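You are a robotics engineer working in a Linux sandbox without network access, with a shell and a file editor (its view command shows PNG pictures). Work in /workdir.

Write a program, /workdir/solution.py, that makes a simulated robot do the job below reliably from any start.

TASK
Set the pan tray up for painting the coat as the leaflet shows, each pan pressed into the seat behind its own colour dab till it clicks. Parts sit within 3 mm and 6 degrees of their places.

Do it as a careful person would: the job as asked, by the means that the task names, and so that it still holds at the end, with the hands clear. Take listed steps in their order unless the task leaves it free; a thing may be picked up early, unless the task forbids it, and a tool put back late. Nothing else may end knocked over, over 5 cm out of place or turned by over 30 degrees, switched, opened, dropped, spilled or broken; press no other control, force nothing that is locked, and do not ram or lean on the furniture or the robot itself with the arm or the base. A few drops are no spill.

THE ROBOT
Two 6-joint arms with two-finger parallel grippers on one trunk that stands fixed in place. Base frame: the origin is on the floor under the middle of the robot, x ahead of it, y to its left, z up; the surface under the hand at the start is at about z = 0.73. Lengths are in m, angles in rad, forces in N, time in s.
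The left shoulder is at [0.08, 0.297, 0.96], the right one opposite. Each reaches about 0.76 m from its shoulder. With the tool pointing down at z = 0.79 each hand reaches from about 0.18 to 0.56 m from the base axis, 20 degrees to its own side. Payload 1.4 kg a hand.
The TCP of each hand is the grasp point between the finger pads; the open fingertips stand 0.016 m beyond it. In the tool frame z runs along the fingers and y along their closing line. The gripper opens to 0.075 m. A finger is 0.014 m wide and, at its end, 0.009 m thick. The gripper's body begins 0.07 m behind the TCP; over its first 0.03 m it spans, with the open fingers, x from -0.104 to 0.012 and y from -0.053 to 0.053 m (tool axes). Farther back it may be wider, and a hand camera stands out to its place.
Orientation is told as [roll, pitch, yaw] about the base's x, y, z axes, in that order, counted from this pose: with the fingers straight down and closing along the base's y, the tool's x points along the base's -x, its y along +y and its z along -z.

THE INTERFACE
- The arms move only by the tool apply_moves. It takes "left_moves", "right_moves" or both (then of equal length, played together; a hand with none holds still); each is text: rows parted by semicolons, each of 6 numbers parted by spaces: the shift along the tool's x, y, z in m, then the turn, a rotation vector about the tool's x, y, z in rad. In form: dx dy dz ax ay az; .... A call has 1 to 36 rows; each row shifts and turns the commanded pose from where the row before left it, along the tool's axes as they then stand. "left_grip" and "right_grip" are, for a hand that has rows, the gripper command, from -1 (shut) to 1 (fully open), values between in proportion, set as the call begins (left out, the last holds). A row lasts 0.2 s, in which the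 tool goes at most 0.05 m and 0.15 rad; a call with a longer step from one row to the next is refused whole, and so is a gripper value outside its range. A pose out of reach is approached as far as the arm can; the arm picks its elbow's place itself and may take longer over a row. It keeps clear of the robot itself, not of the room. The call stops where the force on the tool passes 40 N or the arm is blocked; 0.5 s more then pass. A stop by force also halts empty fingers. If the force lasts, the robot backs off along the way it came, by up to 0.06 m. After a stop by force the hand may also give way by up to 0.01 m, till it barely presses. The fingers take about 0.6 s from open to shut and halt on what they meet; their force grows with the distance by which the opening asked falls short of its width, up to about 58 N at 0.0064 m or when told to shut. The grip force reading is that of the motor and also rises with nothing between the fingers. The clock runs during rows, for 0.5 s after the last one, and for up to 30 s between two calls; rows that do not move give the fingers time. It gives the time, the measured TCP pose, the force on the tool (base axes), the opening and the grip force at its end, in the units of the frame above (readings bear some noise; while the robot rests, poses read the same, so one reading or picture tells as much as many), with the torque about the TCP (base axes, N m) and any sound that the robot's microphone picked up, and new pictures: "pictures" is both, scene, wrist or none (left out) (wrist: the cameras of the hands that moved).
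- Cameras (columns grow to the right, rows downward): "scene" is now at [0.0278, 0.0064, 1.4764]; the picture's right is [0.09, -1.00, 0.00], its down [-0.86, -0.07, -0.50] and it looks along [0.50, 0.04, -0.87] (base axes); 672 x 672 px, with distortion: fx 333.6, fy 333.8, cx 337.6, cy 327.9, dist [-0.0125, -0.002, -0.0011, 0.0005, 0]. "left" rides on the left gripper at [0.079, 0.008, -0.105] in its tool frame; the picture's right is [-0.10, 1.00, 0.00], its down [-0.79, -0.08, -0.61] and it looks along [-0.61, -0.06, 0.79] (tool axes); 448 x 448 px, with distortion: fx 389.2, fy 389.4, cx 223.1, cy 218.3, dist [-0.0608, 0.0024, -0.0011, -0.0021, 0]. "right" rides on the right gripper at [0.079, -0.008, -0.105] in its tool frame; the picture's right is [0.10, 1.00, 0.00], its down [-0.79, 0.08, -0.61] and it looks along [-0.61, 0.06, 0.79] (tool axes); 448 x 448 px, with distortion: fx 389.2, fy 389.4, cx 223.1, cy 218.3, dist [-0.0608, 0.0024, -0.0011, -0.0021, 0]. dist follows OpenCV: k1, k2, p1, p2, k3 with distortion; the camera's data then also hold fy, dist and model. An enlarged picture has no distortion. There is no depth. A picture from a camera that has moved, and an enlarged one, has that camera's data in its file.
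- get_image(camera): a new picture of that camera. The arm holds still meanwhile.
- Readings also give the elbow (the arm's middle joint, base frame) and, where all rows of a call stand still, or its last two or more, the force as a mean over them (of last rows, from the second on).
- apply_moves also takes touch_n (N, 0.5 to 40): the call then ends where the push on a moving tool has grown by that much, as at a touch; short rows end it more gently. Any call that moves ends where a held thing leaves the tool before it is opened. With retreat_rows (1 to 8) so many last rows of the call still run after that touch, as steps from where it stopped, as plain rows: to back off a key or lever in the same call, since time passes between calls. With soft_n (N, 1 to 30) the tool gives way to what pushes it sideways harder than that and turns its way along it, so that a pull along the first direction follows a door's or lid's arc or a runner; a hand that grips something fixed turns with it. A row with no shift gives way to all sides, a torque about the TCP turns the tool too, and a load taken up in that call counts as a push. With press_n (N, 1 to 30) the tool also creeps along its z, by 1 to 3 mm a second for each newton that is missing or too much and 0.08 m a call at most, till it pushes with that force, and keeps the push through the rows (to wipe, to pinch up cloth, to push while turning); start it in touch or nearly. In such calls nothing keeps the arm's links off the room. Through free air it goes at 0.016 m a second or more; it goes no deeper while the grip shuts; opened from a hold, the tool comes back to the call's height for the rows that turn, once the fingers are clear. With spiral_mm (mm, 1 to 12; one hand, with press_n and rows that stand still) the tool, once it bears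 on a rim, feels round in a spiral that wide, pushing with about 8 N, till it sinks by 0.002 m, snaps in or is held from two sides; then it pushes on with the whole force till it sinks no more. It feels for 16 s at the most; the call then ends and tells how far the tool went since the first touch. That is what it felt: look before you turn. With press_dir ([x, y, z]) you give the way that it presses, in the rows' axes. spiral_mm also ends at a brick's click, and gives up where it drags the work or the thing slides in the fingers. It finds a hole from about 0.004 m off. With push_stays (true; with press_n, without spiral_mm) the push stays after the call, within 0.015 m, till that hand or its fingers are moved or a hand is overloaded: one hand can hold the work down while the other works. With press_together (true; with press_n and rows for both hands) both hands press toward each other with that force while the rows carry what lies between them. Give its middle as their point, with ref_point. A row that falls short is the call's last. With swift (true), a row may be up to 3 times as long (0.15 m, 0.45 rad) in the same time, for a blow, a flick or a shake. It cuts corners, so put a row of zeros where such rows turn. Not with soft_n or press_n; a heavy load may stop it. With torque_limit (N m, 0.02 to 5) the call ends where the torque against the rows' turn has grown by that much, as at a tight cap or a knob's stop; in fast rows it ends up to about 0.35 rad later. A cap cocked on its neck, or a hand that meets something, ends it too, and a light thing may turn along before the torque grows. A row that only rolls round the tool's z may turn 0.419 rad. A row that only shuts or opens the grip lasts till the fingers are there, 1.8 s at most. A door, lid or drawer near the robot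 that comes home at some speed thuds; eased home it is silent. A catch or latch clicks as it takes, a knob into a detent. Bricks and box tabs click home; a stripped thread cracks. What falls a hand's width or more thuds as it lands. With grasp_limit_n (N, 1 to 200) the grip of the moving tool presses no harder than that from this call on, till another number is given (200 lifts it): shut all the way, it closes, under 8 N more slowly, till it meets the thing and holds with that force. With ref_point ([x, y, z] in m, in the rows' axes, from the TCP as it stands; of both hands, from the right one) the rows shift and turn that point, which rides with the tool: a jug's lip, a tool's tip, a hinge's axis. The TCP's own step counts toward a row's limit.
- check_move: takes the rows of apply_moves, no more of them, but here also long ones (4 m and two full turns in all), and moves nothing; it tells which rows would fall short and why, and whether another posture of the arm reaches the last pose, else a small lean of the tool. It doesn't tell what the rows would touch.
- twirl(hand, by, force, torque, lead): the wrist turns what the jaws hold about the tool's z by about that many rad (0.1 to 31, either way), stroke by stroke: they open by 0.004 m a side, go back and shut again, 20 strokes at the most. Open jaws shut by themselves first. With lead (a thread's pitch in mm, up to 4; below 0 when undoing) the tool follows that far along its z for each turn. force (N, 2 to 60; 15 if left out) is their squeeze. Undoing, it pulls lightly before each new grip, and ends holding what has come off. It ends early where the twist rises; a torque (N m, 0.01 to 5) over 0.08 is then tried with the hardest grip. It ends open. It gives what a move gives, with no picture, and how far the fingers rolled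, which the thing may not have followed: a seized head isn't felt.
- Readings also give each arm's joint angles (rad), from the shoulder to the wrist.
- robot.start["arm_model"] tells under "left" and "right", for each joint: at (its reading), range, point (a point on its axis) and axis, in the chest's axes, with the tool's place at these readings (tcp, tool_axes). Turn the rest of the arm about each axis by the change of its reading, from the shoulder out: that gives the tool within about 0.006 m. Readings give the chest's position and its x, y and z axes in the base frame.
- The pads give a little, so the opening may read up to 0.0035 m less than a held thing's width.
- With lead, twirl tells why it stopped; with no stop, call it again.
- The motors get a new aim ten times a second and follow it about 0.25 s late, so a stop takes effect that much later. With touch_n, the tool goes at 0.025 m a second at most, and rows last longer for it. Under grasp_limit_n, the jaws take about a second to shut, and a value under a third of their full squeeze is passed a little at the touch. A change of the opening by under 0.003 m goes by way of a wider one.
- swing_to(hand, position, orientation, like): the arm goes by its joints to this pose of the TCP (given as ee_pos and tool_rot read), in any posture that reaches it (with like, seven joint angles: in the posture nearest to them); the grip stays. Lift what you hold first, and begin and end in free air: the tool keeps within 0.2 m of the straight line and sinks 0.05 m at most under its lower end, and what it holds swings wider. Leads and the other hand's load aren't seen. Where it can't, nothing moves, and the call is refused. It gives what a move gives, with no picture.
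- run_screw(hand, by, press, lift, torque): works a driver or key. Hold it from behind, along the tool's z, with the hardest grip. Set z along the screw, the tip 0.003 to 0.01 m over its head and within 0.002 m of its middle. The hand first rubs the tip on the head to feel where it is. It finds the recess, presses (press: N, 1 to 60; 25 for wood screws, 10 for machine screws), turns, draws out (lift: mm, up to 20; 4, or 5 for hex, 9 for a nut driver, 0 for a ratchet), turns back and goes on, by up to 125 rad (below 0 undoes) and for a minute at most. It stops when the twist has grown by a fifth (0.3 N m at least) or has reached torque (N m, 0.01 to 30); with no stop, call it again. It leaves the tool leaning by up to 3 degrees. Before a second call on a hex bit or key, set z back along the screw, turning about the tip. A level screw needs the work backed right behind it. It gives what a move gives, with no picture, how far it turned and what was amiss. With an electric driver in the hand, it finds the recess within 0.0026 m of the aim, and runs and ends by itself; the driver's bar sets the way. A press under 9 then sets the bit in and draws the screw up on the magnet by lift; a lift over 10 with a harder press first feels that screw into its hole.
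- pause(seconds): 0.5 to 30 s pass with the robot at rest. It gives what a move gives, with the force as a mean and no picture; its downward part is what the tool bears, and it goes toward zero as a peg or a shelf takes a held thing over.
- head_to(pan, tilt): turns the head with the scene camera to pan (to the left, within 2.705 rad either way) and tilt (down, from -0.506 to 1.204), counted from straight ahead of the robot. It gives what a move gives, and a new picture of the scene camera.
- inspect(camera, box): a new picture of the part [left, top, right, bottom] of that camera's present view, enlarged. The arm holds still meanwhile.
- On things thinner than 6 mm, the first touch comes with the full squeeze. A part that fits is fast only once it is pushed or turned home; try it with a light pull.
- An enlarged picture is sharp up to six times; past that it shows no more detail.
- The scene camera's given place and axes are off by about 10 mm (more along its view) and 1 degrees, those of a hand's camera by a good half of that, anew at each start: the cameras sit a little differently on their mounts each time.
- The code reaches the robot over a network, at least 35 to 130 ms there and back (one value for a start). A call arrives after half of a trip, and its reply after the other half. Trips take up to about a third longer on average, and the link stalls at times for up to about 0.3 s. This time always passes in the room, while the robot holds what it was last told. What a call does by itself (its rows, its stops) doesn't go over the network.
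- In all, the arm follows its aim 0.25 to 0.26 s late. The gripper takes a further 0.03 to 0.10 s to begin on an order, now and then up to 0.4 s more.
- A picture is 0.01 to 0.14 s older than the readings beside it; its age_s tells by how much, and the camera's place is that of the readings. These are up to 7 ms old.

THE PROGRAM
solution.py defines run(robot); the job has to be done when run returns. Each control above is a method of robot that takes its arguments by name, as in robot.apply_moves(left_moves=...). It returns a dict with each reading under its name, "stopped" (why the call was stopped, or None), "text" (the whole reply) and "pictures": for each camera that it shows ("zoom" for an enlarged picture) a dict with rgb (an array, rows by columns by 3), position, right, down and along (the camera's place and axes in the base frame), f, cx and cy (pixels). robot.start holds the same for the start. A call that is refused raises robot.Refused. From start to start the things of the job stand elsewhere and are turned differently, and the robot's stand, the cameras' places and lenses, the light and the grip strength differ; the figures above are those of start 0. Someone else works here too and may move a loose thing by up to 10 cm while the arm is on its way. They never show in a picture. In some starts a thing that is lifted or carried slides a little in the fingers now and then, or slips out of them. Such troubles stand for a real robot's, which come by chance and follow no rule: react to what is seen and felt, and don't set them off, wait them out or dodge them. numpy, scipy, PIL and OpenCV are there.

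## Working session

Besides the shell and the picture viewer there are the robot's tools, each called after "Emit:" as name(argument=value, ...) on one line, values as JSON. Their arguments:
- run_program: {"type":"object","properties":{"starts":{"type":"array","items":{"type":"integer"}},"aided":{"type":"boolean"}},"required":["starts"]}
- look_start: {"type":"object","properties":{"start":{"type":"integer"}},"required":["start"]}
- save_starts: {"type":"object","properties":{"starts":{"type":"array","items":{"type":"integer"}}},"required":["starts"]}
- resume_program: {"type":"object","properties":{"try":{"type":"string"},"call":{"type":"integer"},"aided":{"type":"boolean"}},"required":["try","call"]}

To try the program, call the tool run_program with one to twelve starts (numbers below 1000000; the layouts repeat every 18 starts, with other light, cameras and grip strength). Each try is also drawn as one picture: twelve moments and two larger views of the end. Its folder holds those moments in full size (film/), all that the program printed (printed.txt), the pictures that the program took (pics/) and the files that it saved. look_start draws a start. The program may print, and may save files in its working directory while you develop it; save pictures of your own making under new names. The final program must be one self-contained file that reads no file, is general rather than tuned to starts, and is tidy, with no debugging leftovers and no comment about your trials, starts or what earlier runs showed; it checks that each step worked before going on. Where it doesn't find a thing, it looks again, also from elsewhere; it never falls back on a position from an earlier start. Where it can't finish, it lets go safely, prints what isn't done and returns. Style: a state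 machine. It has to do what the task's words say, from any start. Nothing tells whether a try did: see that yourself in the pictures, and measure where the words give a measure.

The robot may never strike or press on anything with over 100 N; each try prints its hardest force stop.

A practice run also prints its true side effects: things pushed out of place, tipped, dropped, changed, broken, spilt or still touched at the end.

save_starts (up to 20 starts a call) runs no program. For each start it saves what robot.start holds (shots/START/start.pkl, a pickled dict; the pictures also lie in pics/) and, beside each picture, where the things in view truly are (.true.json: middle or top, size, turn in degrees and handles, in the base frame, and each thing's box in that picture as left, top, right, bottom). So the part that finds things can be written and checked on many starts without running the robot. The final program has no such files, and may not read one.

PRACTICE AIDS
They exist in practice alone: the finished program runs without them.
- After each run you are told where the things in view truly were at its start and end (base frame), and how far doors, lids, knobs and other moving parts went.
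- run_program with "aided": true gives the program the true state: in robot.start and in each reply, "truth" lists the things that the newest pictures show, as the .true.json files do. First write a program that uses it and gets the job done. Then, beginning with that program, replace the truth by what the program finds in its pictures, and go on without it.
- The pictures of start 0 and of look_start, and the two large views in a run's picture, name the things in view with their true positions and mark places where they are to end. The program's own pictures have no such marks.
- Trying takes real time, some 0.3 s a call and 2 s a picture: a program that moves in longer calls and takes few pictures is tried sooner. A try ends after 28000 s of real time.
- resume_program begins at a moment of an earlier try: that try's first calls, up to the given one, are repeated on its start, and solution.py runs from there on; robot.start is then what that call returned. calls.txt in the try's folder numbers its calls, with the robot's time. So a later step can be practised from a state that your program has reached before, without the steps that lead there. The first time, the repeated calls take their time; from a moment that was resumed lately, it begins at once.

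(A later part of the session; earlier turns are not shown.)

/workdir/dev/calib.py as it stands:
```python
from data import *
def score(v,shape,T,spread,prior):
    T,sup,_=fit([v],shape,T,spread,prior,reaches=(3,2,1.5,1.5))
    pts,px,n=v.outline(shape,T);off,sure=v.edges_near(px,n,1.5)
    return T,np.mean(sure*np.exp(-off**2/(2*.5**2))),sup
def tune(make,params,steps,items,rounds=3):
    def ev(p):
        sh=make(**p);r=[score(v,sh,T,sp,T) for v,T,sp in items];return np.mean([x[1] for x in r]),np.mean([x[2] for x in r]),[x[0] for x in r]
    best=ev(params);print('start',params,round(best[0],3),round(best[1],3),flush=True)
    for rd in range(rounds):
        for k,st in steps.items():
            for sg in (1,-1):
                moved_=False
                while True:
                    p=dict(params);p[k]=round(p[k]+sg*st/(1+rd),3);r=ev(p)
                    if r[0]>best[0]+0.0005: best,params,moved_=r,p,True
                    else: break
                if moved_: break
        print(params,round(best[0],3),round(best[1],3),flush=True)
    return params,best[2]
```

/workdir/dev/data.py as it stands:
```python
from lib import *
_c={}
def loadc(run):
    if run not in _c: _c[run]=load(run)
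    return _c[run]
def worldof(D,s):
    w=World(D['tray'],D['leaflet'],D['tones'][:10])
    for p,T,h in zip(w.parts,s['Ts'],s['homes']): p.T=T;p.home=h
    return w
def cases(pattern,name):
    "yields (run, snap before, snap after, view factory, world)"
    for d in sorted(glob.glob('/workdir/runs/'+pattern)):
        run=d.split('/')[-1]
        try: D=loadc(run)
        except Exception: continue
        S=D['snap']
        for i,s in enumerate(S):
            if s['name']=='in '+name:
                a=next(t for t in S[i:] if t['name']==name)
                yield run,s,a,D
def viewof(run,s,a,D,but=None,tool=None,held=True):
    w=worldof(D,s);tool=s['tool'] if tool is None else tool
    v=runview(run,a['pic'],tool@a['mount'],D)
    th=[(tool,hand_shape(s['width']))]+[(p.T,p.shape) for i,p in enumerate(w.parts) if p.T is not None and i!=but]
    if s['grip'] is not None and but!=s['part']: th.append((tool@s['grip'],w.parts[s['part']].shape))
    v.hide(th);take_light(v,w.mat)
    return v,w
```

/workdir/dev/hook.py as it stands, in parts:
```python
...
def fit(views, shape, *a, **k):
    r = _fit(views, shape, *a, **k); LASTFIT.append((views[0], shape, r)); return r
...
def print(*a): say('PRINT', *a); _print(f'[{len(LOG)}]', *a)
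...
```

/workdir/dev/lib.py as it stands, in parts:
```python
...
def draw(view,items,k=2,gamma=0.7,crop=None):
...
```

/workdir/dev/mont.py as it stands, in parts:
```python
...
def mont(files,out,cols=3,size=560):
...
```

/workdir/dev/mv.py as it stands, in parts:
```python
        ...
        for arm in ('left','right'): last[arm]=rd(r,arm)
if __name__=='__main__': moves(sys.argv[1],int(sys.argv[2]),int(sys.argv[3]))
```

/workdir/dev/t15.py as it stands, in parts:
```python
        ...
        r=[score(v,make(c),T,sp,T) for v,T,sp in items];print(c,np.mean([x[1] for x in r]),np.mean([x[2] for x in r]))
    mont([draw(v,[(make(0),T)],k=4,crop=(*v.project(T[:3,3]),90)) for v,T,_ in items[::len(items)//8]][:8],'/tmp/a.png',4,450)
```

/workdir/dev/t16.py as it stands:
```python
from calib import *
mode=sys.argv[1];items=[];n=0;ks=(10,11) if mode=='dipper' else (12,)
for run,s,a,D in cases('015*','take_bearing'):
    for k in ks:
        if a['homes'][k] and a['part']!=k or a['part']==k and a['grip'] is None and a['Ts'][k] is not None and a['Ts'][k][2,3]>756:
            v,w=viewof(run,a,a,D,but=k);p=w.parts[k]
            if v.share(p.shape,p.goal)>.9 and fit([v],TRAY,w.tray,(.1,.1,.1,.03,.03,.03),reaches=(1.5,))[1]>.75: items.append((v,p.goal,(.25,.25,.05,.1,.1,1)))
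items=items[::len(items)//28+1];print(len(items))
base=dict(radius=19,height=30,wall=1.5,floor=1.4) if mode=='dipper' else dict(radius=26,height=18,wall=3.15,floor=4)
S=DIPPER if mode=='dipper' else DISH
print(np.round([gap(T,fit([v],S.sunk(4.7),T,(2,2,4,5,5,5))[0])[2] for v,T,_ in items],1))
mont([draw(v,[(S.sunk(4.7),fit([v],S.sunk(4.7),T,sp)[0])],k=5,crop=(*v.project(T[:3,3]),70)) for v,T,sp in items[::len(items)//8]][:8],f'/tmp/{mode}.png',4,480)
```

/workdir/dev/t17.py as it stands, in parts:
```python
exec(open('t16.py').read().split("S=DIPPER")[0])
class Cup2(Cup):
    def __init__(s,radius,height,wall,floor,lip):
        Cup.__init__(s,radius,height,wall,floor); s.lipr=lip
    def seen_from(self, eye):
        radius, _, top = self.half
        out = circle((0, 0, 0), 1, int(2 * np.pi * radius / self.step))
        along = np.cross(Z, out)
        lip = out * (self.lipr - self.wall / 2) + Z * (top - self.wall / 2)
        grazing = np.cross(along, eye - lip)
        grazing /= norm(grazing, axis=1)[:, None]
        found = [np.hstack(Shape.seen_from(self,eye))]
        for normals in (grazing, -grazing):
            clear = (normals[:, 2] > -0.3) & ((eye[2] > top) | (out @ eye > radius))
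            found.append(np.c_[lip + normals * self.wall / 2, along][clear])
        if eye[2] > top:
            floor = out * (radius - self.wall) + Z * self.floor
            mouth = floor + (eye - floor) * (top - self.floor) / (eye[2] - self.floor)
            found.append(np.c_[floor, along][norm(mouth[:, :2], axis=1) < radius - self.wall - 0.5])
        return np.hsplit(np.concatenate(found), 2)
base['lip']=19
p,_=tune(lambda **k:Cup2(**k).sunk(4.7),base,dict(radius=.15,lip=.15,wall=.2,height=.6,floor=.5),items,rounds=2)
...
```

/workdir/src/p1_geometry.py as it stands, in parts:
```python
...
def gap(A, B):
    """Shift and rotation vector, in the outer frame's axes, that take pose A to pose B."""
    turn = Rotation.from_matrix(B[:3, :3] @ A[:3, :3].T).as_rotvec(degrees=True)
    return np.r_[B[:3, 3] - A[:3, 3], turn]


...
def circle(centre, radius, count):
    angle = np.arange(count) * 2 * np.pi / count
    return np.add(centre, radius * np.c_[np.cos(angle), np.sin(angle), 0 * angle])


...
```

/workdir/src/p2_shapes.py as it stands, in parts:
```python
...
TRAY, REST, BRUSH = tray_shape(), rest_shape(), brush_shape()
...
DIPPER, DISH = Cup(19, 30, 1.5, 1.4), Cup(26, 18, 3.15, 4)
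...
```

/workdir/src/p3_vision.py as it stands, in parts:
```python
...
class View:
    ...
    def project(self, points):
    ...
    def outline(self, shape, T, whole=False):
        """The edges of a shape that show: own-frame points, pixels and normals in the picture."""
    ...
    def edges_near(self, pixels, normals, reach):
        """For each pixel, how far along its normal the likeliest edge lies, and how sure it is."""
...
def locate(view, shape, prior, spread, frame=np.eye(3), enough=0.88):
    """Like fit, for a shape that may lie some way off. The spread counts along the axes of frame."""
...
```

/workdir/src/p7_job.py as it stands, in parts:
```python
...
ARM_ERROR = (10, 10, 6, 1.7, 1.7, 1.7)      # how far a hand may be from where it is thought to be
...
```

```bash
cd /workdir; grep -n -i "dipper" -A14 runs/015_start0/trace.txt | cut -c1-170 | head -120; python3 - <<'E'
import json
print(open('/workdir/shots/0/pics/000_scene.true.json').read()[:2500])
E
```

```text
441:[1115 t1571.3] == back dipper at [ 716. -293.  745.] tilt 0: right c17.0 w38/52 lean 40 slack 7,73 
442-[1117 t1577.8]   spot 0.67 d [0. 0. 0. 0. 0. 0.] err [14.6 -8.3 -4.1  0.7  2.6 -1.6]
443:[1117 t1577.8] PRINT back dipper: it seems to have been moved
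444-[1119 t1581.6]   recover
445-[1122 t1587.9] survey tray [456.23  32.21] missing [] doubted []
446:[1122 t1587.9] == back dipper at [ 716. -293.  745.] tilt 0: right c20.0 w38/52 lean 40 slack 7,73 
447-[1124 t1599.0]   spot 0.70 d [ 5.8  9.8 -0.3  1.   0.5  0. ] err [21.8 -1.3 -3.9  1.8  3.2 -1.5]
448-[1130 t1605.5]   spot 0.66 d [-3.8  0.7  1.7  0.3  0.2  0. ] err [18.6 -1.6 -2.   2.1  3.4 -1.5]
449-[1138 t1614.8]   feel 0.84 w 37.2 grip-plan [-1.9  0.2 -0.7 -0.1  0.3  0.1]
450-[1140 t1619.2]   feel 0.75 w 37.2 grip-plan [-2.   0.4 -0.2  0.2  1.1 -0.1]
451-[1140 t1619.2]   bearing 0.69 d [0. 0. 0. 0. 0. 0.] off [ 0.4 -2.8 18.7 -0.9  0.2 -0. ]
452-[1140 t1619.2]   bearing 0.62 d [0. 0. 0. 0. 0. 0.] off [ 0.4 -2.8 18.7 -0.9  0.2 -0. ]
453:[1140 t1619.2] PRINT back dipper: the hand's camera does not make out the tray
454-[1142 t1627.4]   recover
455-[1143 t1627.4]   feel 0.84 w 37.2 grip-plan [-2.2  0.4 -0.3  0.   0.3 -0. ]
456-[1156 t1641.6]   sink 12 miss [ 3.3 -0.  -0.2] lead [ -7.7   1.4 -13.5] Fz 3.3
457-[1162 t1652.2] survey tray [456.23  32.21] missing [] doubted []
458:[1162 t1652.2] == back dipper at [ 719. -292.  745.] tilt 0: right c23.1 w38/52 lean 40 slack 2,73 
459-[1164 t1663.2]   spot 0.67 d [ 3.9  0.4 -2.2  0.6 -0.1  0. ] err [22.2 -2.7 -4.3  2.7  3.3 -1.5]
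460-[1166 t1665.3]   spot 0.66 d [-3.7  0.7  1.7  0.1  0.2 -0. ] err [19.  -2.2 -2.4  2.8  3.5 -1.5]
461-[1172 t1672.4]   feel 0.78 w 37.3 grip-plan [ 1.   0.3  0.  -0.4  0.9  0.3]
462-[1174 t1677.0]   feel 0.69 w 37.3 grip-plan [ 1.   0.4  0.3 -0.3  1.4  0.3]
463-[1174 t1677.0]   bearing 0.61 d [0. 0. 0. 0. 0. 0.] off [ 1.9 -1.6 21.6 -0.8  0.7 -0. ]
464-[1174 t1677.0]   bearing 0.61 d [0. 0. 0. 0. 0. 0.] off [ 1.9 -1.6 21.6 -0.8  0.7 -0. ]
465:[1174 t1677.0] PRINT back dipper: the hand's camera does not make out the tray
466-[1176 t1687.0]   recover
467-[1177 t1687.0]   feel 0.84 w 37.3 grip-plan [ 0.7  0.4  0.4 -0.3  0.8  0.3]
468-[1190 t1701.4]   sink 12 miss [ 3.  -0.4 -0.7] lead [ -7.3   2.3 -12.8] Fz 1.8
469-[1197 t1713.3] survey tray [456.23  32.21] missing [] doubted []
470:[1197 t1713.3] == back dipper at [ 722. -293.  745.] tilt 0: right c26.3 w38/52 lean 40 slack -0,73 
471-[1199 t1726.2]   spot 0.64 d [ 3.8 -1.  -2.  -0.2 -0.3 -0. ] err [21.9 -2.6 -4.8  2.6  3.1 -1.5]
472-[1201 t1728.2]   spot 0.67 d [-3.6 -1.1  2.   0.   0.2 -0. ] err [18.9 -3.7 -2.6  2.6  3.4 -1.5]
473-[1209 t1737.4]   feel 0.86 w 37.4 grip-plan [ 0.5  0.2  0.7 -0.5  1.   0.5]
474-[1211 t1741.9]   feel 0.69 w 37.4 grip-plan [ 0.4  0.3  1.1 -0.4  1.5  0.4]
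475-[1211 t1741.9]   bearing 0.61 d [0. 0. 0. 0. 0. 0.] off [ 1.7 -0.9 18.8 -0.8 -0.1  0. ]
476-[1211 t1741.9]   bearing 0.61 d [0. 0. 0. 0. 0. 0.] off [ 1.7 -0.9 18.8 -0.8 -0.1  0. ]
477:[1211 t1741.9] PRINT back dipper: the hand's camera does not make out the tray
478-[1213 t1751.8]   recover
479-[1214 t1751.8]   feel 0.84 w 37.4 grip-plan [ 0.1  0.4  1.2 -0.4  0.9  0.3]
480-[1227 t1766.2]   sink 12 miss [ 2.6 -0.6 -0.5] lead [ -9.6   0.5 -13.3] Fz 2.5
481-[1233 t1777.0] survey tray [456.23  32.21] missing [] doubted []
482:[1233 t1777.0] == back dipper at [ 725. -291.  745.] tilt 0: right c27.8 w38/52 lean 50 slack 7,62 
483-[1235 t1790.1]   spot 0.74 d [-6.   0.5  0.   1.1 -1.6  0. ] err [ 9.1 -6.  -5.9  3.6  1.8 -1.5]
484-[1237 t1792.3]   spot 0.72 d [-0.  -0.9  0.6  0.1 -0.1  0. ] err [ 8.8 -7.1 -5.6  3.7  1.7 -1.4]
485-[1243 t1799.5]   feel 0.86 w 37.4 grip-plan [ 2.4 -0.3 -6.1 -0.3 -1.9  0.3]
486-[1245 t1804.8]   feel 0.69 w 37.4 grip-plan [ 2.4 -0.3 -6.  -0.4 -1.8  0.5]
487-[1245 t1804.8]   bearing 0.67 d [0. 0. 0. 0. 0. 0.] off [ 0.1 -1.1 24.1  0.  -0.3  0. ]
488-[1245 t1804.8]   bearing 0.68 d [0. 0. 0. 0. 0. 0.] off [ 0.1 -1.1 24.1  0.  -0.3  0. ]
489:[1245 t1804.8] PRINT back dipper: the hand's camera does not make out the tray
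490-[1247 t1815.2]   recover
491-[1248 t1815.2]   feel 0.81 w 37.4 grip-plan [ 2.4 -0.5 -6.1 -0.2 -1.8  0.2]
492-[1259 t1827.4]   sink 9 miss [2.7 0.2 1.2] lead [ -8.8  -1.2 -13.4] Fz 1.7
493-[1266 t1839.5] survey tray [456.23  32.21] missing [] doubted []
494:[1266 t1839.5] == back dipper at [ 732. -287.  745.] tilt 0: right c28.8 w38/52 lean 50 slack 22,61 
495-[1268 t1852.2]   spot 0.70 d [-2.   0.5  0.1  0.2 -1.1  0. ] err [ 9.5 -5.3 -5.8  3.3  1.5 -1.4]
496-[1272 t1856.5]   spot 0.71 d [ 0.   0.3 -0.4  0.   0.1  0. ] err [ 9.8 -5.  -6.   3.4  1.6 -1.5]
497-[1279 t1865.2]   feel 0.80 w 36.9 grip-plan [ 1.9 -0.4 -3.8 -0.  -0.6  0. ]
498-[1281 t1870.8]   feel 0.71 w 36.9 grip-plan [ 1.9 -0.3 -3.7 -0.3 -0.7  0.3]
499-[1281 t1870.8]   bearing 0.69 d [0. 0. 0. 0. 0. 0.] off [ 1.2 -2.5 23.9  0.2 -0.4 -0. ]
500-[1281 t1870.8]   bearing 0.69 d [0. 0. 0. 0. 0. 0.] off [ 1.2 -2.5 23.9  0.2 -0.4 -0. ]
501:[1281 t1870.8] PRINT back dipper: the hand's camera does not make out the tray
502-[1283 t1881.4]   recover
503-[1284 t1881.4]   feel 0.82 w 36.9 grip-plan [ 2.   0.5 -4.  -0.1 -0.4  0.1]
504-[1297 t1896.0]   sink 12 miss [ 2.8  0.5 -0.9] lead [ -9.1  -1.8 -12.8] Fz 5.3
505-[1304 t1907.9] survey tray [456.23  32.21] missing [] doubted []
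506:[1304 t1907.9] == back dipper at [ 741. -285.  745.] tilt 0: right c32.0 w38/52 lean 50 slack 12,61 
507-[1306 t1921.1]   spot 0.68 d [ 3.9  1.6 -1.5  0.5 -0.7  0. ] err [12.  -4.6 -9.   3.9  0.9 -1.4]
508-[1308 t1923.4]   spot 0.71 d [-4.2 -2.3  1.1 -0.2  0.2  0. ] err [ 8.3 -6.5 -7.5  3.7  1.1 -1.4]
509-[1314 t1930.5]   feel 0.75 w 36.6 grip-plan [ 0.4  0.4 -0.  -0.2  0.2  0.3]
510-[1316 t1935.0]   feel 0.75 w 36.6 grip-plan [ 0.4  0.5  0.3 -0.1  0.3  0.2]
511-[1316 t1935.0]   bearing 0.68 d [0. 0. 0. 0. 0. 0.] off [-1.6  1.5 22.7 -0.1  0.5 -0. ]
512-[1316 t1935.0]   bearing 0.66 d [0. 0. 0. 0. 0. 0.] off [-1.6  1.5 22.7 -0.1  0.5 -0. ]
513:[1316 t1935.0] PRINT back dipper: the hand's camera does not make out the tray
514-[1318 t1944.5]   recover
515-[1319 t1944.5]   feel 0.70 w 36.6 grip-plan [ 0.2  0.4  0.2 -0.4  0.2  0.4]
516-[1334 t1960.7]   sink 12 miss [ 1.9 -0.8 -0.7] lead [ -9.2   1.1 -12.1] Fz 2.6
517-[1341 t1972.5] survey tray [456.23  32.21] missing [] doubted []
518:[1341 t1972.5] == back dipper at [ 745. -283.  745.] tilt 0: right c29.4 w38/52 lean 50 slack 12,61 
519-[1343 t1983.1]   spot 0.70 d [ 1.2  2.3  0.8 -0.7  0.1  0. ] err [18.7 -0.1 -2.6  2.   3.1 -1.5]
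520-[1345 t1985.3]   spot 0.68 d [-0.7  0.9 -0.2  0.1 -0.3  0. ] err [17.2  0.5 -3.3  2.1  2.8 -1.5]
521-[1350 t1991.2]   feel 0.72 w 36.9 grip-plan [-0.6  0.4  0.5  0.5  0.4 -0.6]
522-[1352 t1995.8]   feel 0.71 w 36.9 grip-plan [-0.5  0.3  0.8 -0.   0.1  0. ]
523-[1352 t1995.8]   bearing 0.72 d [0. 0. 0. 0. 0. 0.] off [ 1.2 -1.8 21.4  0.8  0.3  0. ]
524-[1352 t1995.8]   bearing 0.72 d [0. 0. 0. 0. 0. 0.] off [ 1.2 -1.8 21.4  0.8  0.3  0. ]
525:[1352 t1995.8] PRINT back dipper: the hand's camera does not make out the tray
526-[1354 t2005.7]   recover
527-[1355 t2005.7]   feel 0.83 w 36.6 grip-plan [-0.7  0.4  0.7  0.3  0.5 -0.4]
528-[1367 t2019.8]   sink 10 miss [3.3 0.3 0.3] lead [ -7.2   0.1 -12.3] Fz 1.0
529-[1373 t2031.6] survey tray [456.23  32.21] missing [] doubted []
530:[1373 t2031.6] == back dipper at [ 749. -283.  745.] tilt 0: right c35.9 w38/52 lean 50 slack 4,61 
531-[1375 t2042.7]   spot 0.69 d [ 3.8  2.2 -0.1 -0.7  1.   0. ] err [14.5 -2.7 -5.6  3.   2.  -1.5]
532-[1378 t2046.1]   spot 0.73 d [-3.7  1.3 -0.5  0.2 -0.3 -0. ] err [10.1 -1.9 -6.7  3.2  1.8 -1.5]
533-[1384 t2053.8]   feel 0.85 w 36.7 grip-plan [ 2.  -0.4 -3.2 -0.3 -0.5  0.3]
534-[1386 t2059.1]   feel 0.79 w 36.7 grip-plan [ 2.  -0.4 -3.2 -0.3 -0.5  0.4]
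535-[1386 t2059.1]   bearing 0.70 d [0. 0. 0. 0. 0. 0.] off [ 3.2 -3.3 26.9  0.4 -0.8 -0. ]
536-[1386 t2059.1]   bearing 0.70 d [0. 0. 0. 0. 0. 0.] off [ 3.2 -3.3 26.9  0.4 -0.8 -0. ]
537:[1386 t2059.1] PRINT back dipper: the hand's camera does not make out the tray
538-[1388 t2067.9]   recover
539-[1389 t2067.9]   feel 0.78 w 36.7 grip-plan [ 2.  -0.5 -3.2 -0.4 -0.5  0.4]
540-[1402 t2082.3]   sink 11 miss [ 1.9  0.  -1.5] lead [ -8.7  -0.1 -12.6] Fz 3.0
541-[1408 t2093.3] survey tray [456.23  32.21] missing [] doubted []
542:[1408 t2093.3] == back dipper at [ 757. -282.  745.] tilt 0: right c42.0 w38/52 lean 50 slack 4,61 
543-[1410 t2104.1]   spot 0.72 d [-0.9 -0.1 -0.7  0.4 -1.7  0. ] err [12.4 -4.  -7.   3.   1.4 -1.5]
544-[1412 t2106.3]   spot 0.72 d [-0.6 -0.4  0.8  0.   0.5  0. ] err [13.1 -4.5 -5.2  3.   1.9 -1.5]
545-[1421 t2117.0]   feel 0.82 w 36.4 grip-plan [-2.2 -0.5 -4.4 -0.1 -2.   0.1]
546-[1423 t2121.9]   feel 0.73 w 36.2 grip-plan [-2.5 -0.5 -4.  -0.2 -2.5  0.2]
547-[1423 t2121.9]   bearing 0.73 d [-3.1 -6.  -2.1 -1.2  0.8  2.1] off [ 0.1 -6.9 21.7 -0.8 -0.  -0. ]
548-[1425 t2124.8]   feel 0.77 w 36.2 grip-plan [-2.7 -0.6 -3.8 -0.3 -2.6  0.4]
549-[1425 t2124.8]   bearing 0.79 d [-0.8  1.2  0.  -0.1  0.1  0.5] off [-1.5  0.8 10.9 -0.   0.3  0. ]
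550-[1436 t2138.6]   sink 11 miss [-0.8 -0.2 -0.4] lead [  4.5  -1.1 -11.7] Fz 12.5
551-[1437 t2138.6]   feel 0.79 w 36.2 grip-plan [-8.4 -0.7  2.9 -0.1  0.6  0.1]
552-[1437 t2138.6]   bearing 0.68 d [0. 0. 0. 0. 0. 0.] off [ 5.4  6.  -0.7 -2.4  2.1 -0. ]
553-[1439 t2143.2]   pressed: clicked False offers 1
554-[1440 t2143.2]   feel 0.81 w 36.2 grip-plan [-8.2 -0.2  3.  -0.1  1.   0.1]
555-[1440 t2143.2]   bearing 0.70 d [0. 0. 0. 0. 0. 0.] off [ 4.2  7.   1.3 -2.5  2.4  0. ]
556-[1440 t2143.2]   bearing 0.67 d [0. 0. 0. 0. 0. 0.] off [ 4.2  7.   1.3 -2.5  2.4  0. ]
557:[1440 t2143.2] PRINT back dipper: the hand's camera does not make out the tray
558-[1442 t2152.8]   recover
559-[1443 t2152.8]   feel 0.74 w 33.6 grip-plan [-6.6 -0.3  0.   0.1  3.8 -0.1]
560-[1456 t2167.9]   sink 11 miss [ 2.5 -0.2 -0.5] lead [ -7.7  -0.2 -12.5] Fz 1.9
{"time_s": 0.0, "things": [{"name": "steel dipper", "centre": [0.466, -0.22, 0.753], "size": [0.039, 0.038, 0.03], "yaw": 25.0, "tilt": 0, "foot_top_z": [0.738, 0.768], "box": [431, 318, 449, 336]}, {"name": "mixing dish", "centre": [0.535, -0.164, 0.747], "size": [0.052, 0.052, 0.018], "yaw": -10.0, "tilt": 0, "foot_top_z": [0.738, 0.756], "box": [412, 295, 427, 314]}, {"name": "black brush rest", "centre": [0.279, -0.041, 0.75], "size": [0.008, 0.054, 0.024], "yaw": -45.0, "tilt": 0, "foot_top_z": [0.738, 0.762], "box": [358, 381, 377, 403]}, {"name": "blue sable brush", "centre": [0.326, -0.222, 0.751], "size": [0.01, 0.01, 0.16], "yaw": -180.0, "tilt": 90, "foot_top_z": [0.745, 0.757], "box": [411, 375, 480, 383]}, {"name": "yellow sable brush", "centre": [0.386, -0.222, 0.751], "size": [0.01, 0.01, 0.16], "yaw": -180.0, "tilt": 90, "foot_top_z": [0.745, 0.757], "box": [411, 352, 476, 360]}, {"name": "olive green pan", "centre": [0.32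, 0.335, 0.745], "size": [0.024, 0.034, 0.014], "yaw": -90.0, "tilt": 0, "foot_top_z": [0.738, 0.752], "box": [206, 358, 220, 373]}, {"name": "ultramarine blue pan", "centre": [0.32, 0.277, 0.745], "size": [0.024, 0.034, 0.014], "yaw": -90.0, "tilt": 0, "foot_top_z": [0.738, 0.752], "box": [229, 360, 243, 375]}, {"name": "lemon yellow pan", "centre": [0.32, 0.219, 0.745], "size": [0.024, 0.034, 0.014], "yaw": -90.0, "tilt": 0, "foot_top_z": [0.738, 0.752], "box": [254, 361, 266, 377]}, {"name": "crimson red pan", "centre": [0.395, 0.335, 0.745], "size": [0.024, 0.034, 0.014], "yaw": -90.0, "tilt": 0, "foot_top_z": [0.738, 0.752], "box": [213, 331, 227, 346]}, {"name": "chestnut orange pan", "centre": [0.395, 0.277, 0.745], "size": [0.024, 0.034, 0.014], "yaw": -90.0, "tilt": 0, "foot_top_z": [0.738, 0.752], "box": [236, 333, 249, 347]}, {"name": "rose pink pan", "centre": [0.395, 0.219, 0.745], "size": [0.024, 0.034, 0.014], "yaw": -90.0, "tilt": 0, "foot_top_z": [0.738, 0.752], "box": [260, 334, 272, 348]}, {"name": "white pan", "centre": [0.47, 0.335, 0.745], "size": [0.024, 0.034, 0.014], "yaw": -90.0, "tilt": 0, "foot_top_z": [0.738, 0.752], "box": [221, 307, 232, 320]}, {"name": "black pan", "centre": [0.47, 0.277, 0.745], "size": [0.024, 0.034, 0.014], "yaw": -90.0, "tilt": 0, "foot_top_z": [0.738, 0.752], "box": [244, 308, 255, 322]}, {"name": "violet pan", "centre": [0.463, 0.201, 0.745], "size": [0.024, 0.034, 0.014], "yaw": -112.0, "tilt": 0, "foot_top_z": [0.738, 0.752], "box": [270, 312, 284, 327]}, {"name": "u
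```

```bash
cd /workdir/dev; cat > t18.py <<'E'
from calib import *
src=open('t17.py').read(); exec(src[src.index('class Cup2'):src.index("base['lip']")])
mode=sys.argv[1];ks=(10,11) if mode=='dipper' else (12,);items=[]
for name in ('spot','feel'):
  for run,s,a,D in cases('01[45]*',name):
    k=s['part']
    if k not in ks or (name=='spot' and a['Ts'][k] is None) or (name=='feel' and a['grip'] is None): continue
    v,w=viewof(run,a,a,D,but=k);p=w.parts[k]
    T=p.T if name=='spot' else a['tool']@a['grip']
    T,sup,_=fit([v],p.shape,T,(2,2,2,2,2,2))
    if sup>.55: items.append((v,T,(2,2,3,2,2,2) if name=='spot' else (1,1,1,1,1,1)))
items=items[::len(items)//30+1];print(len(items))
base=dict(radius=19.2,height=29.4,wall=1.4,floor=1.6,lip=19.5) if mode=='dipper' else dict(radius=26,height=18,wall=3.15,floor=4,lip=26)
S=DIPPER if mode=='dipper' else DISH
print('old',np.mean([score(v,S,T,sp,T)[1:] for v,T,sp in items],0))
p,Ts=tune(lambda **k:Cup2(**k),base,dict(radius=.15,wall=.2,height=.6,floor=.5),items,rounds=2)
mont([draw(v,[(Cup2(**p),T)],k=4,crop=(*v.project(T[:3,3]),90)) for (v,_,sp),T in list(zip(items,Ts))[::len(items)//6]][:6],f'/tmp/{mode}.png',3,600)
E
(OMP_NUM_THREADS=1 timeout 550 python3 t18.py dipper > /tmp/o1 2>&1 &  OMP_NUM_THREADS=1 timeout 550 python3 t18.py dish >/tmp/o2 2>&1; wait); cat /tmp/o1 /tmp/o2
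```

```text
26
old [0.62 0.77]
start {'radius': 19.2, 'height': 29.4, 'wall': 1.4, 'floor': 1.6, 'lip': 19.5} 0.594 0.749
{'radius': 19.05, 'height': 30.0, 'wall': 1.6, 'floor': 2.1, 'lip': 19.5} 0.621 0.768
{'radius': 18.975, 'height': 30.0, 'wall': 1.6, 'floor': 2.35, 'lip': 19.5} 0.632 0.773
24
old [0.6  0.74]
start {'radius': 26, 'height': 18, 'wall': 3.15, 'floor': 4, 'lip': 26} 0.602 0.742
{'radius': 26.15, 'height': 18, 'wall': 3.15, 'floor': 4, 'lip': 26} 0.607 0.745
{'radius': 26.15, 'height': 18, 'wall': 3.15, 'floor': 4, 'lip': 26} 0.607 0.745
```

View /tmp/dipper.png

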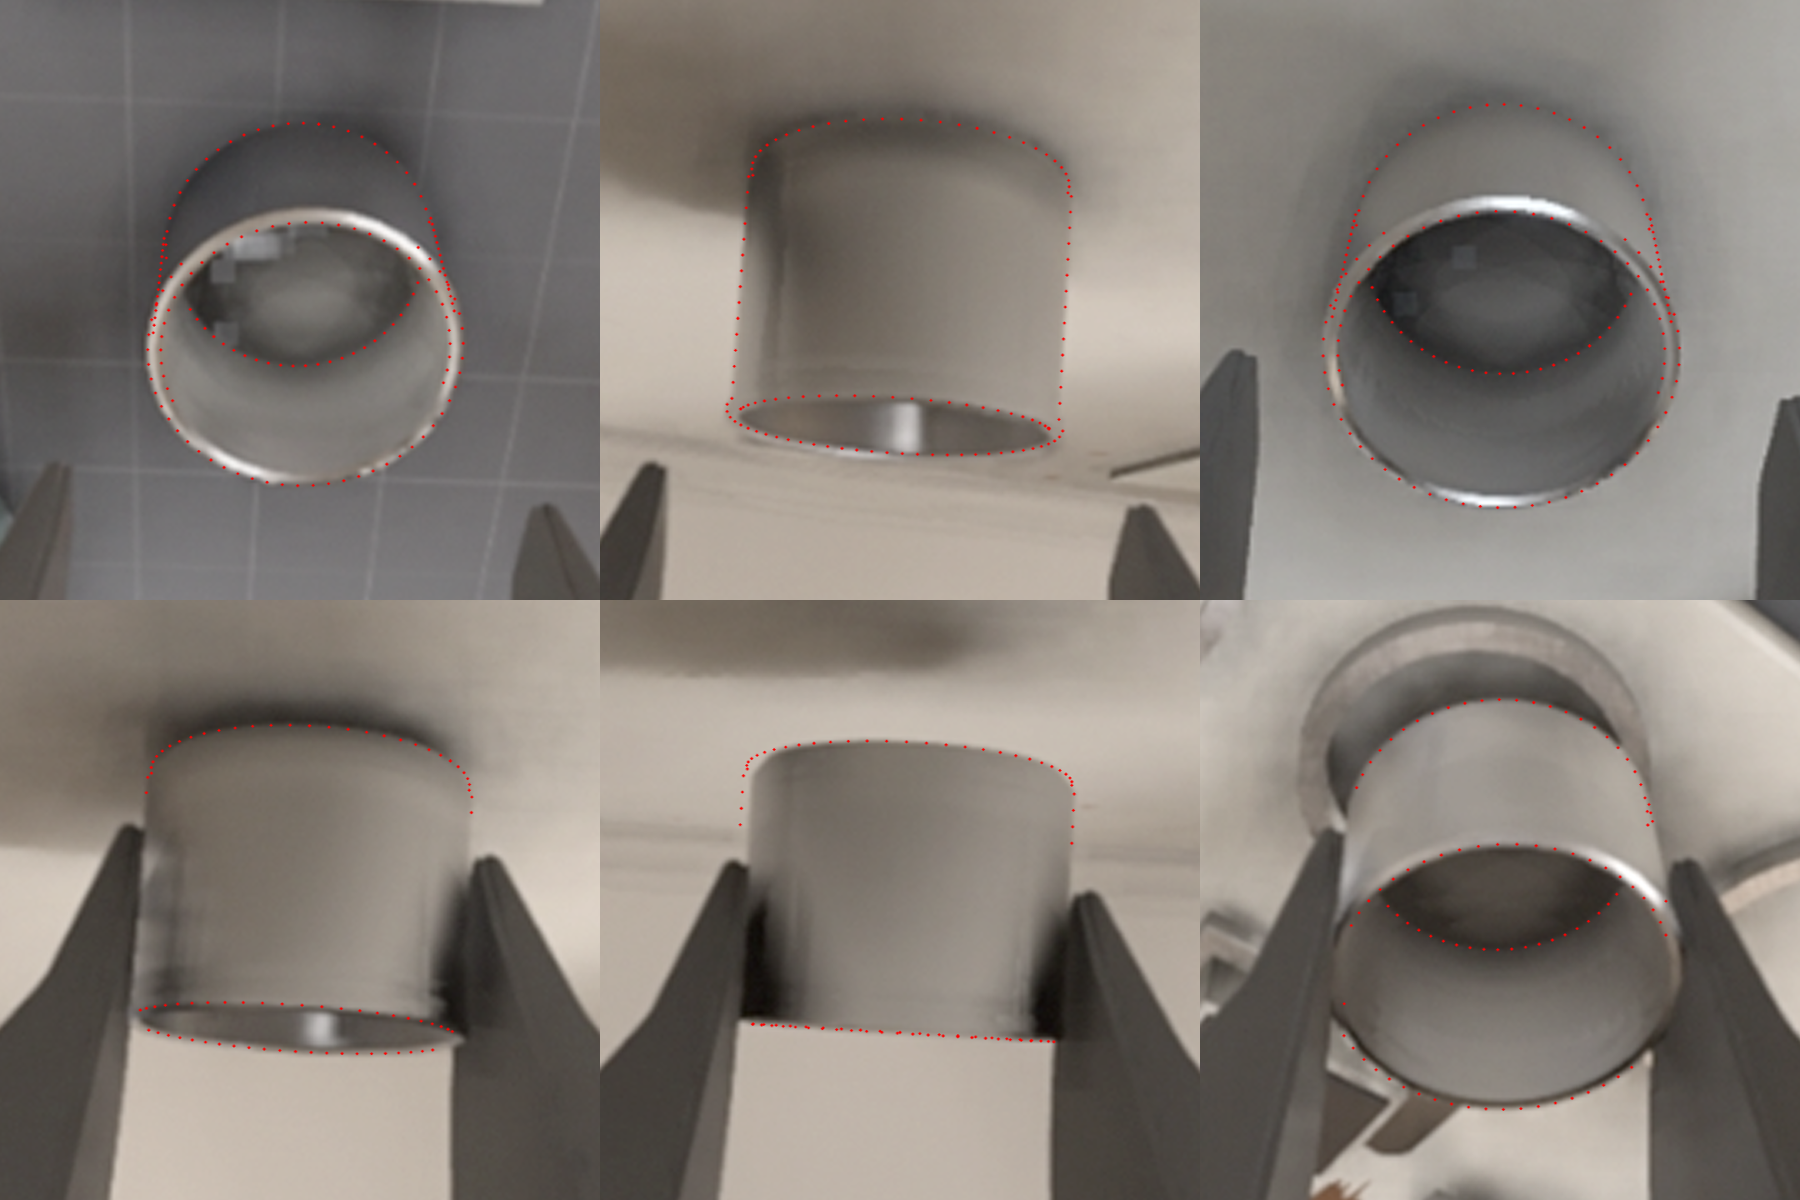

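```bash
cd /workdir/dev; cat > t19.py <<'E'
from data import *
def colored(v,shape,T,k=2):
    im=draw(v,[],k)
    pts,px,n=v.outline(shape,T);off,sure=v.edges_near(px,n,1.5);g=sure/(1+off**4)
    for (u,w),s in zip(px,g): cv2.circle(im,(int(((u+.5)*k-.5)*16),int(((w+.5)*k-.5)*16)),24,(0,220,0) if s>.6 else (255,0,0),-1,cv2.LINE_AA,4)
    return im
if __name__=='__main__':
  ims=[];seen=set()
  for run,s,a,D in cases('015_start0','take_bearing'):
    if a['pic'] in (1140,1245,1388-2,1425) and a['pic'] not in seen:
        seen.add(a['pic']);v,w=viewof(run,s,a,D);T,sup,sd=locate(v,TRAY,w.tray,np.array(ARM_ERROR));print(a['pic'],sup,gap(w.tray,T),sd)
        ims.append(colored(v,TRAY,T))
  mont(ims,'/tmp/a.png',2,896)
E
OMP_NUM_THREADS=1 python3 t19.py
```

```text
1140 0.6343115744136183 [ 9.    7.95  3.15  0.41 -0.09 -2.04] [0.27 0.33 0.24 0.1  0.1  0.12]
1245 0.6742801560707266 [ 8.04  7.43  4.61  1.33 -0.54 -2.19] [0.31 0.37 0.22 0.07 0.09 0.13]
1386 0.7009308758451066 [ 9.44  8.01  3.8   1.33 -0.75 -2.41] [0.33 0.37 0.24 0.08 0.09 0.14]
1425 0.7842487159972747 [ 1.87 -0.58  0.07  0.13 -0.14 -0.53] [0.33 0.38 0.21 0.07 0.08 0.14]
```

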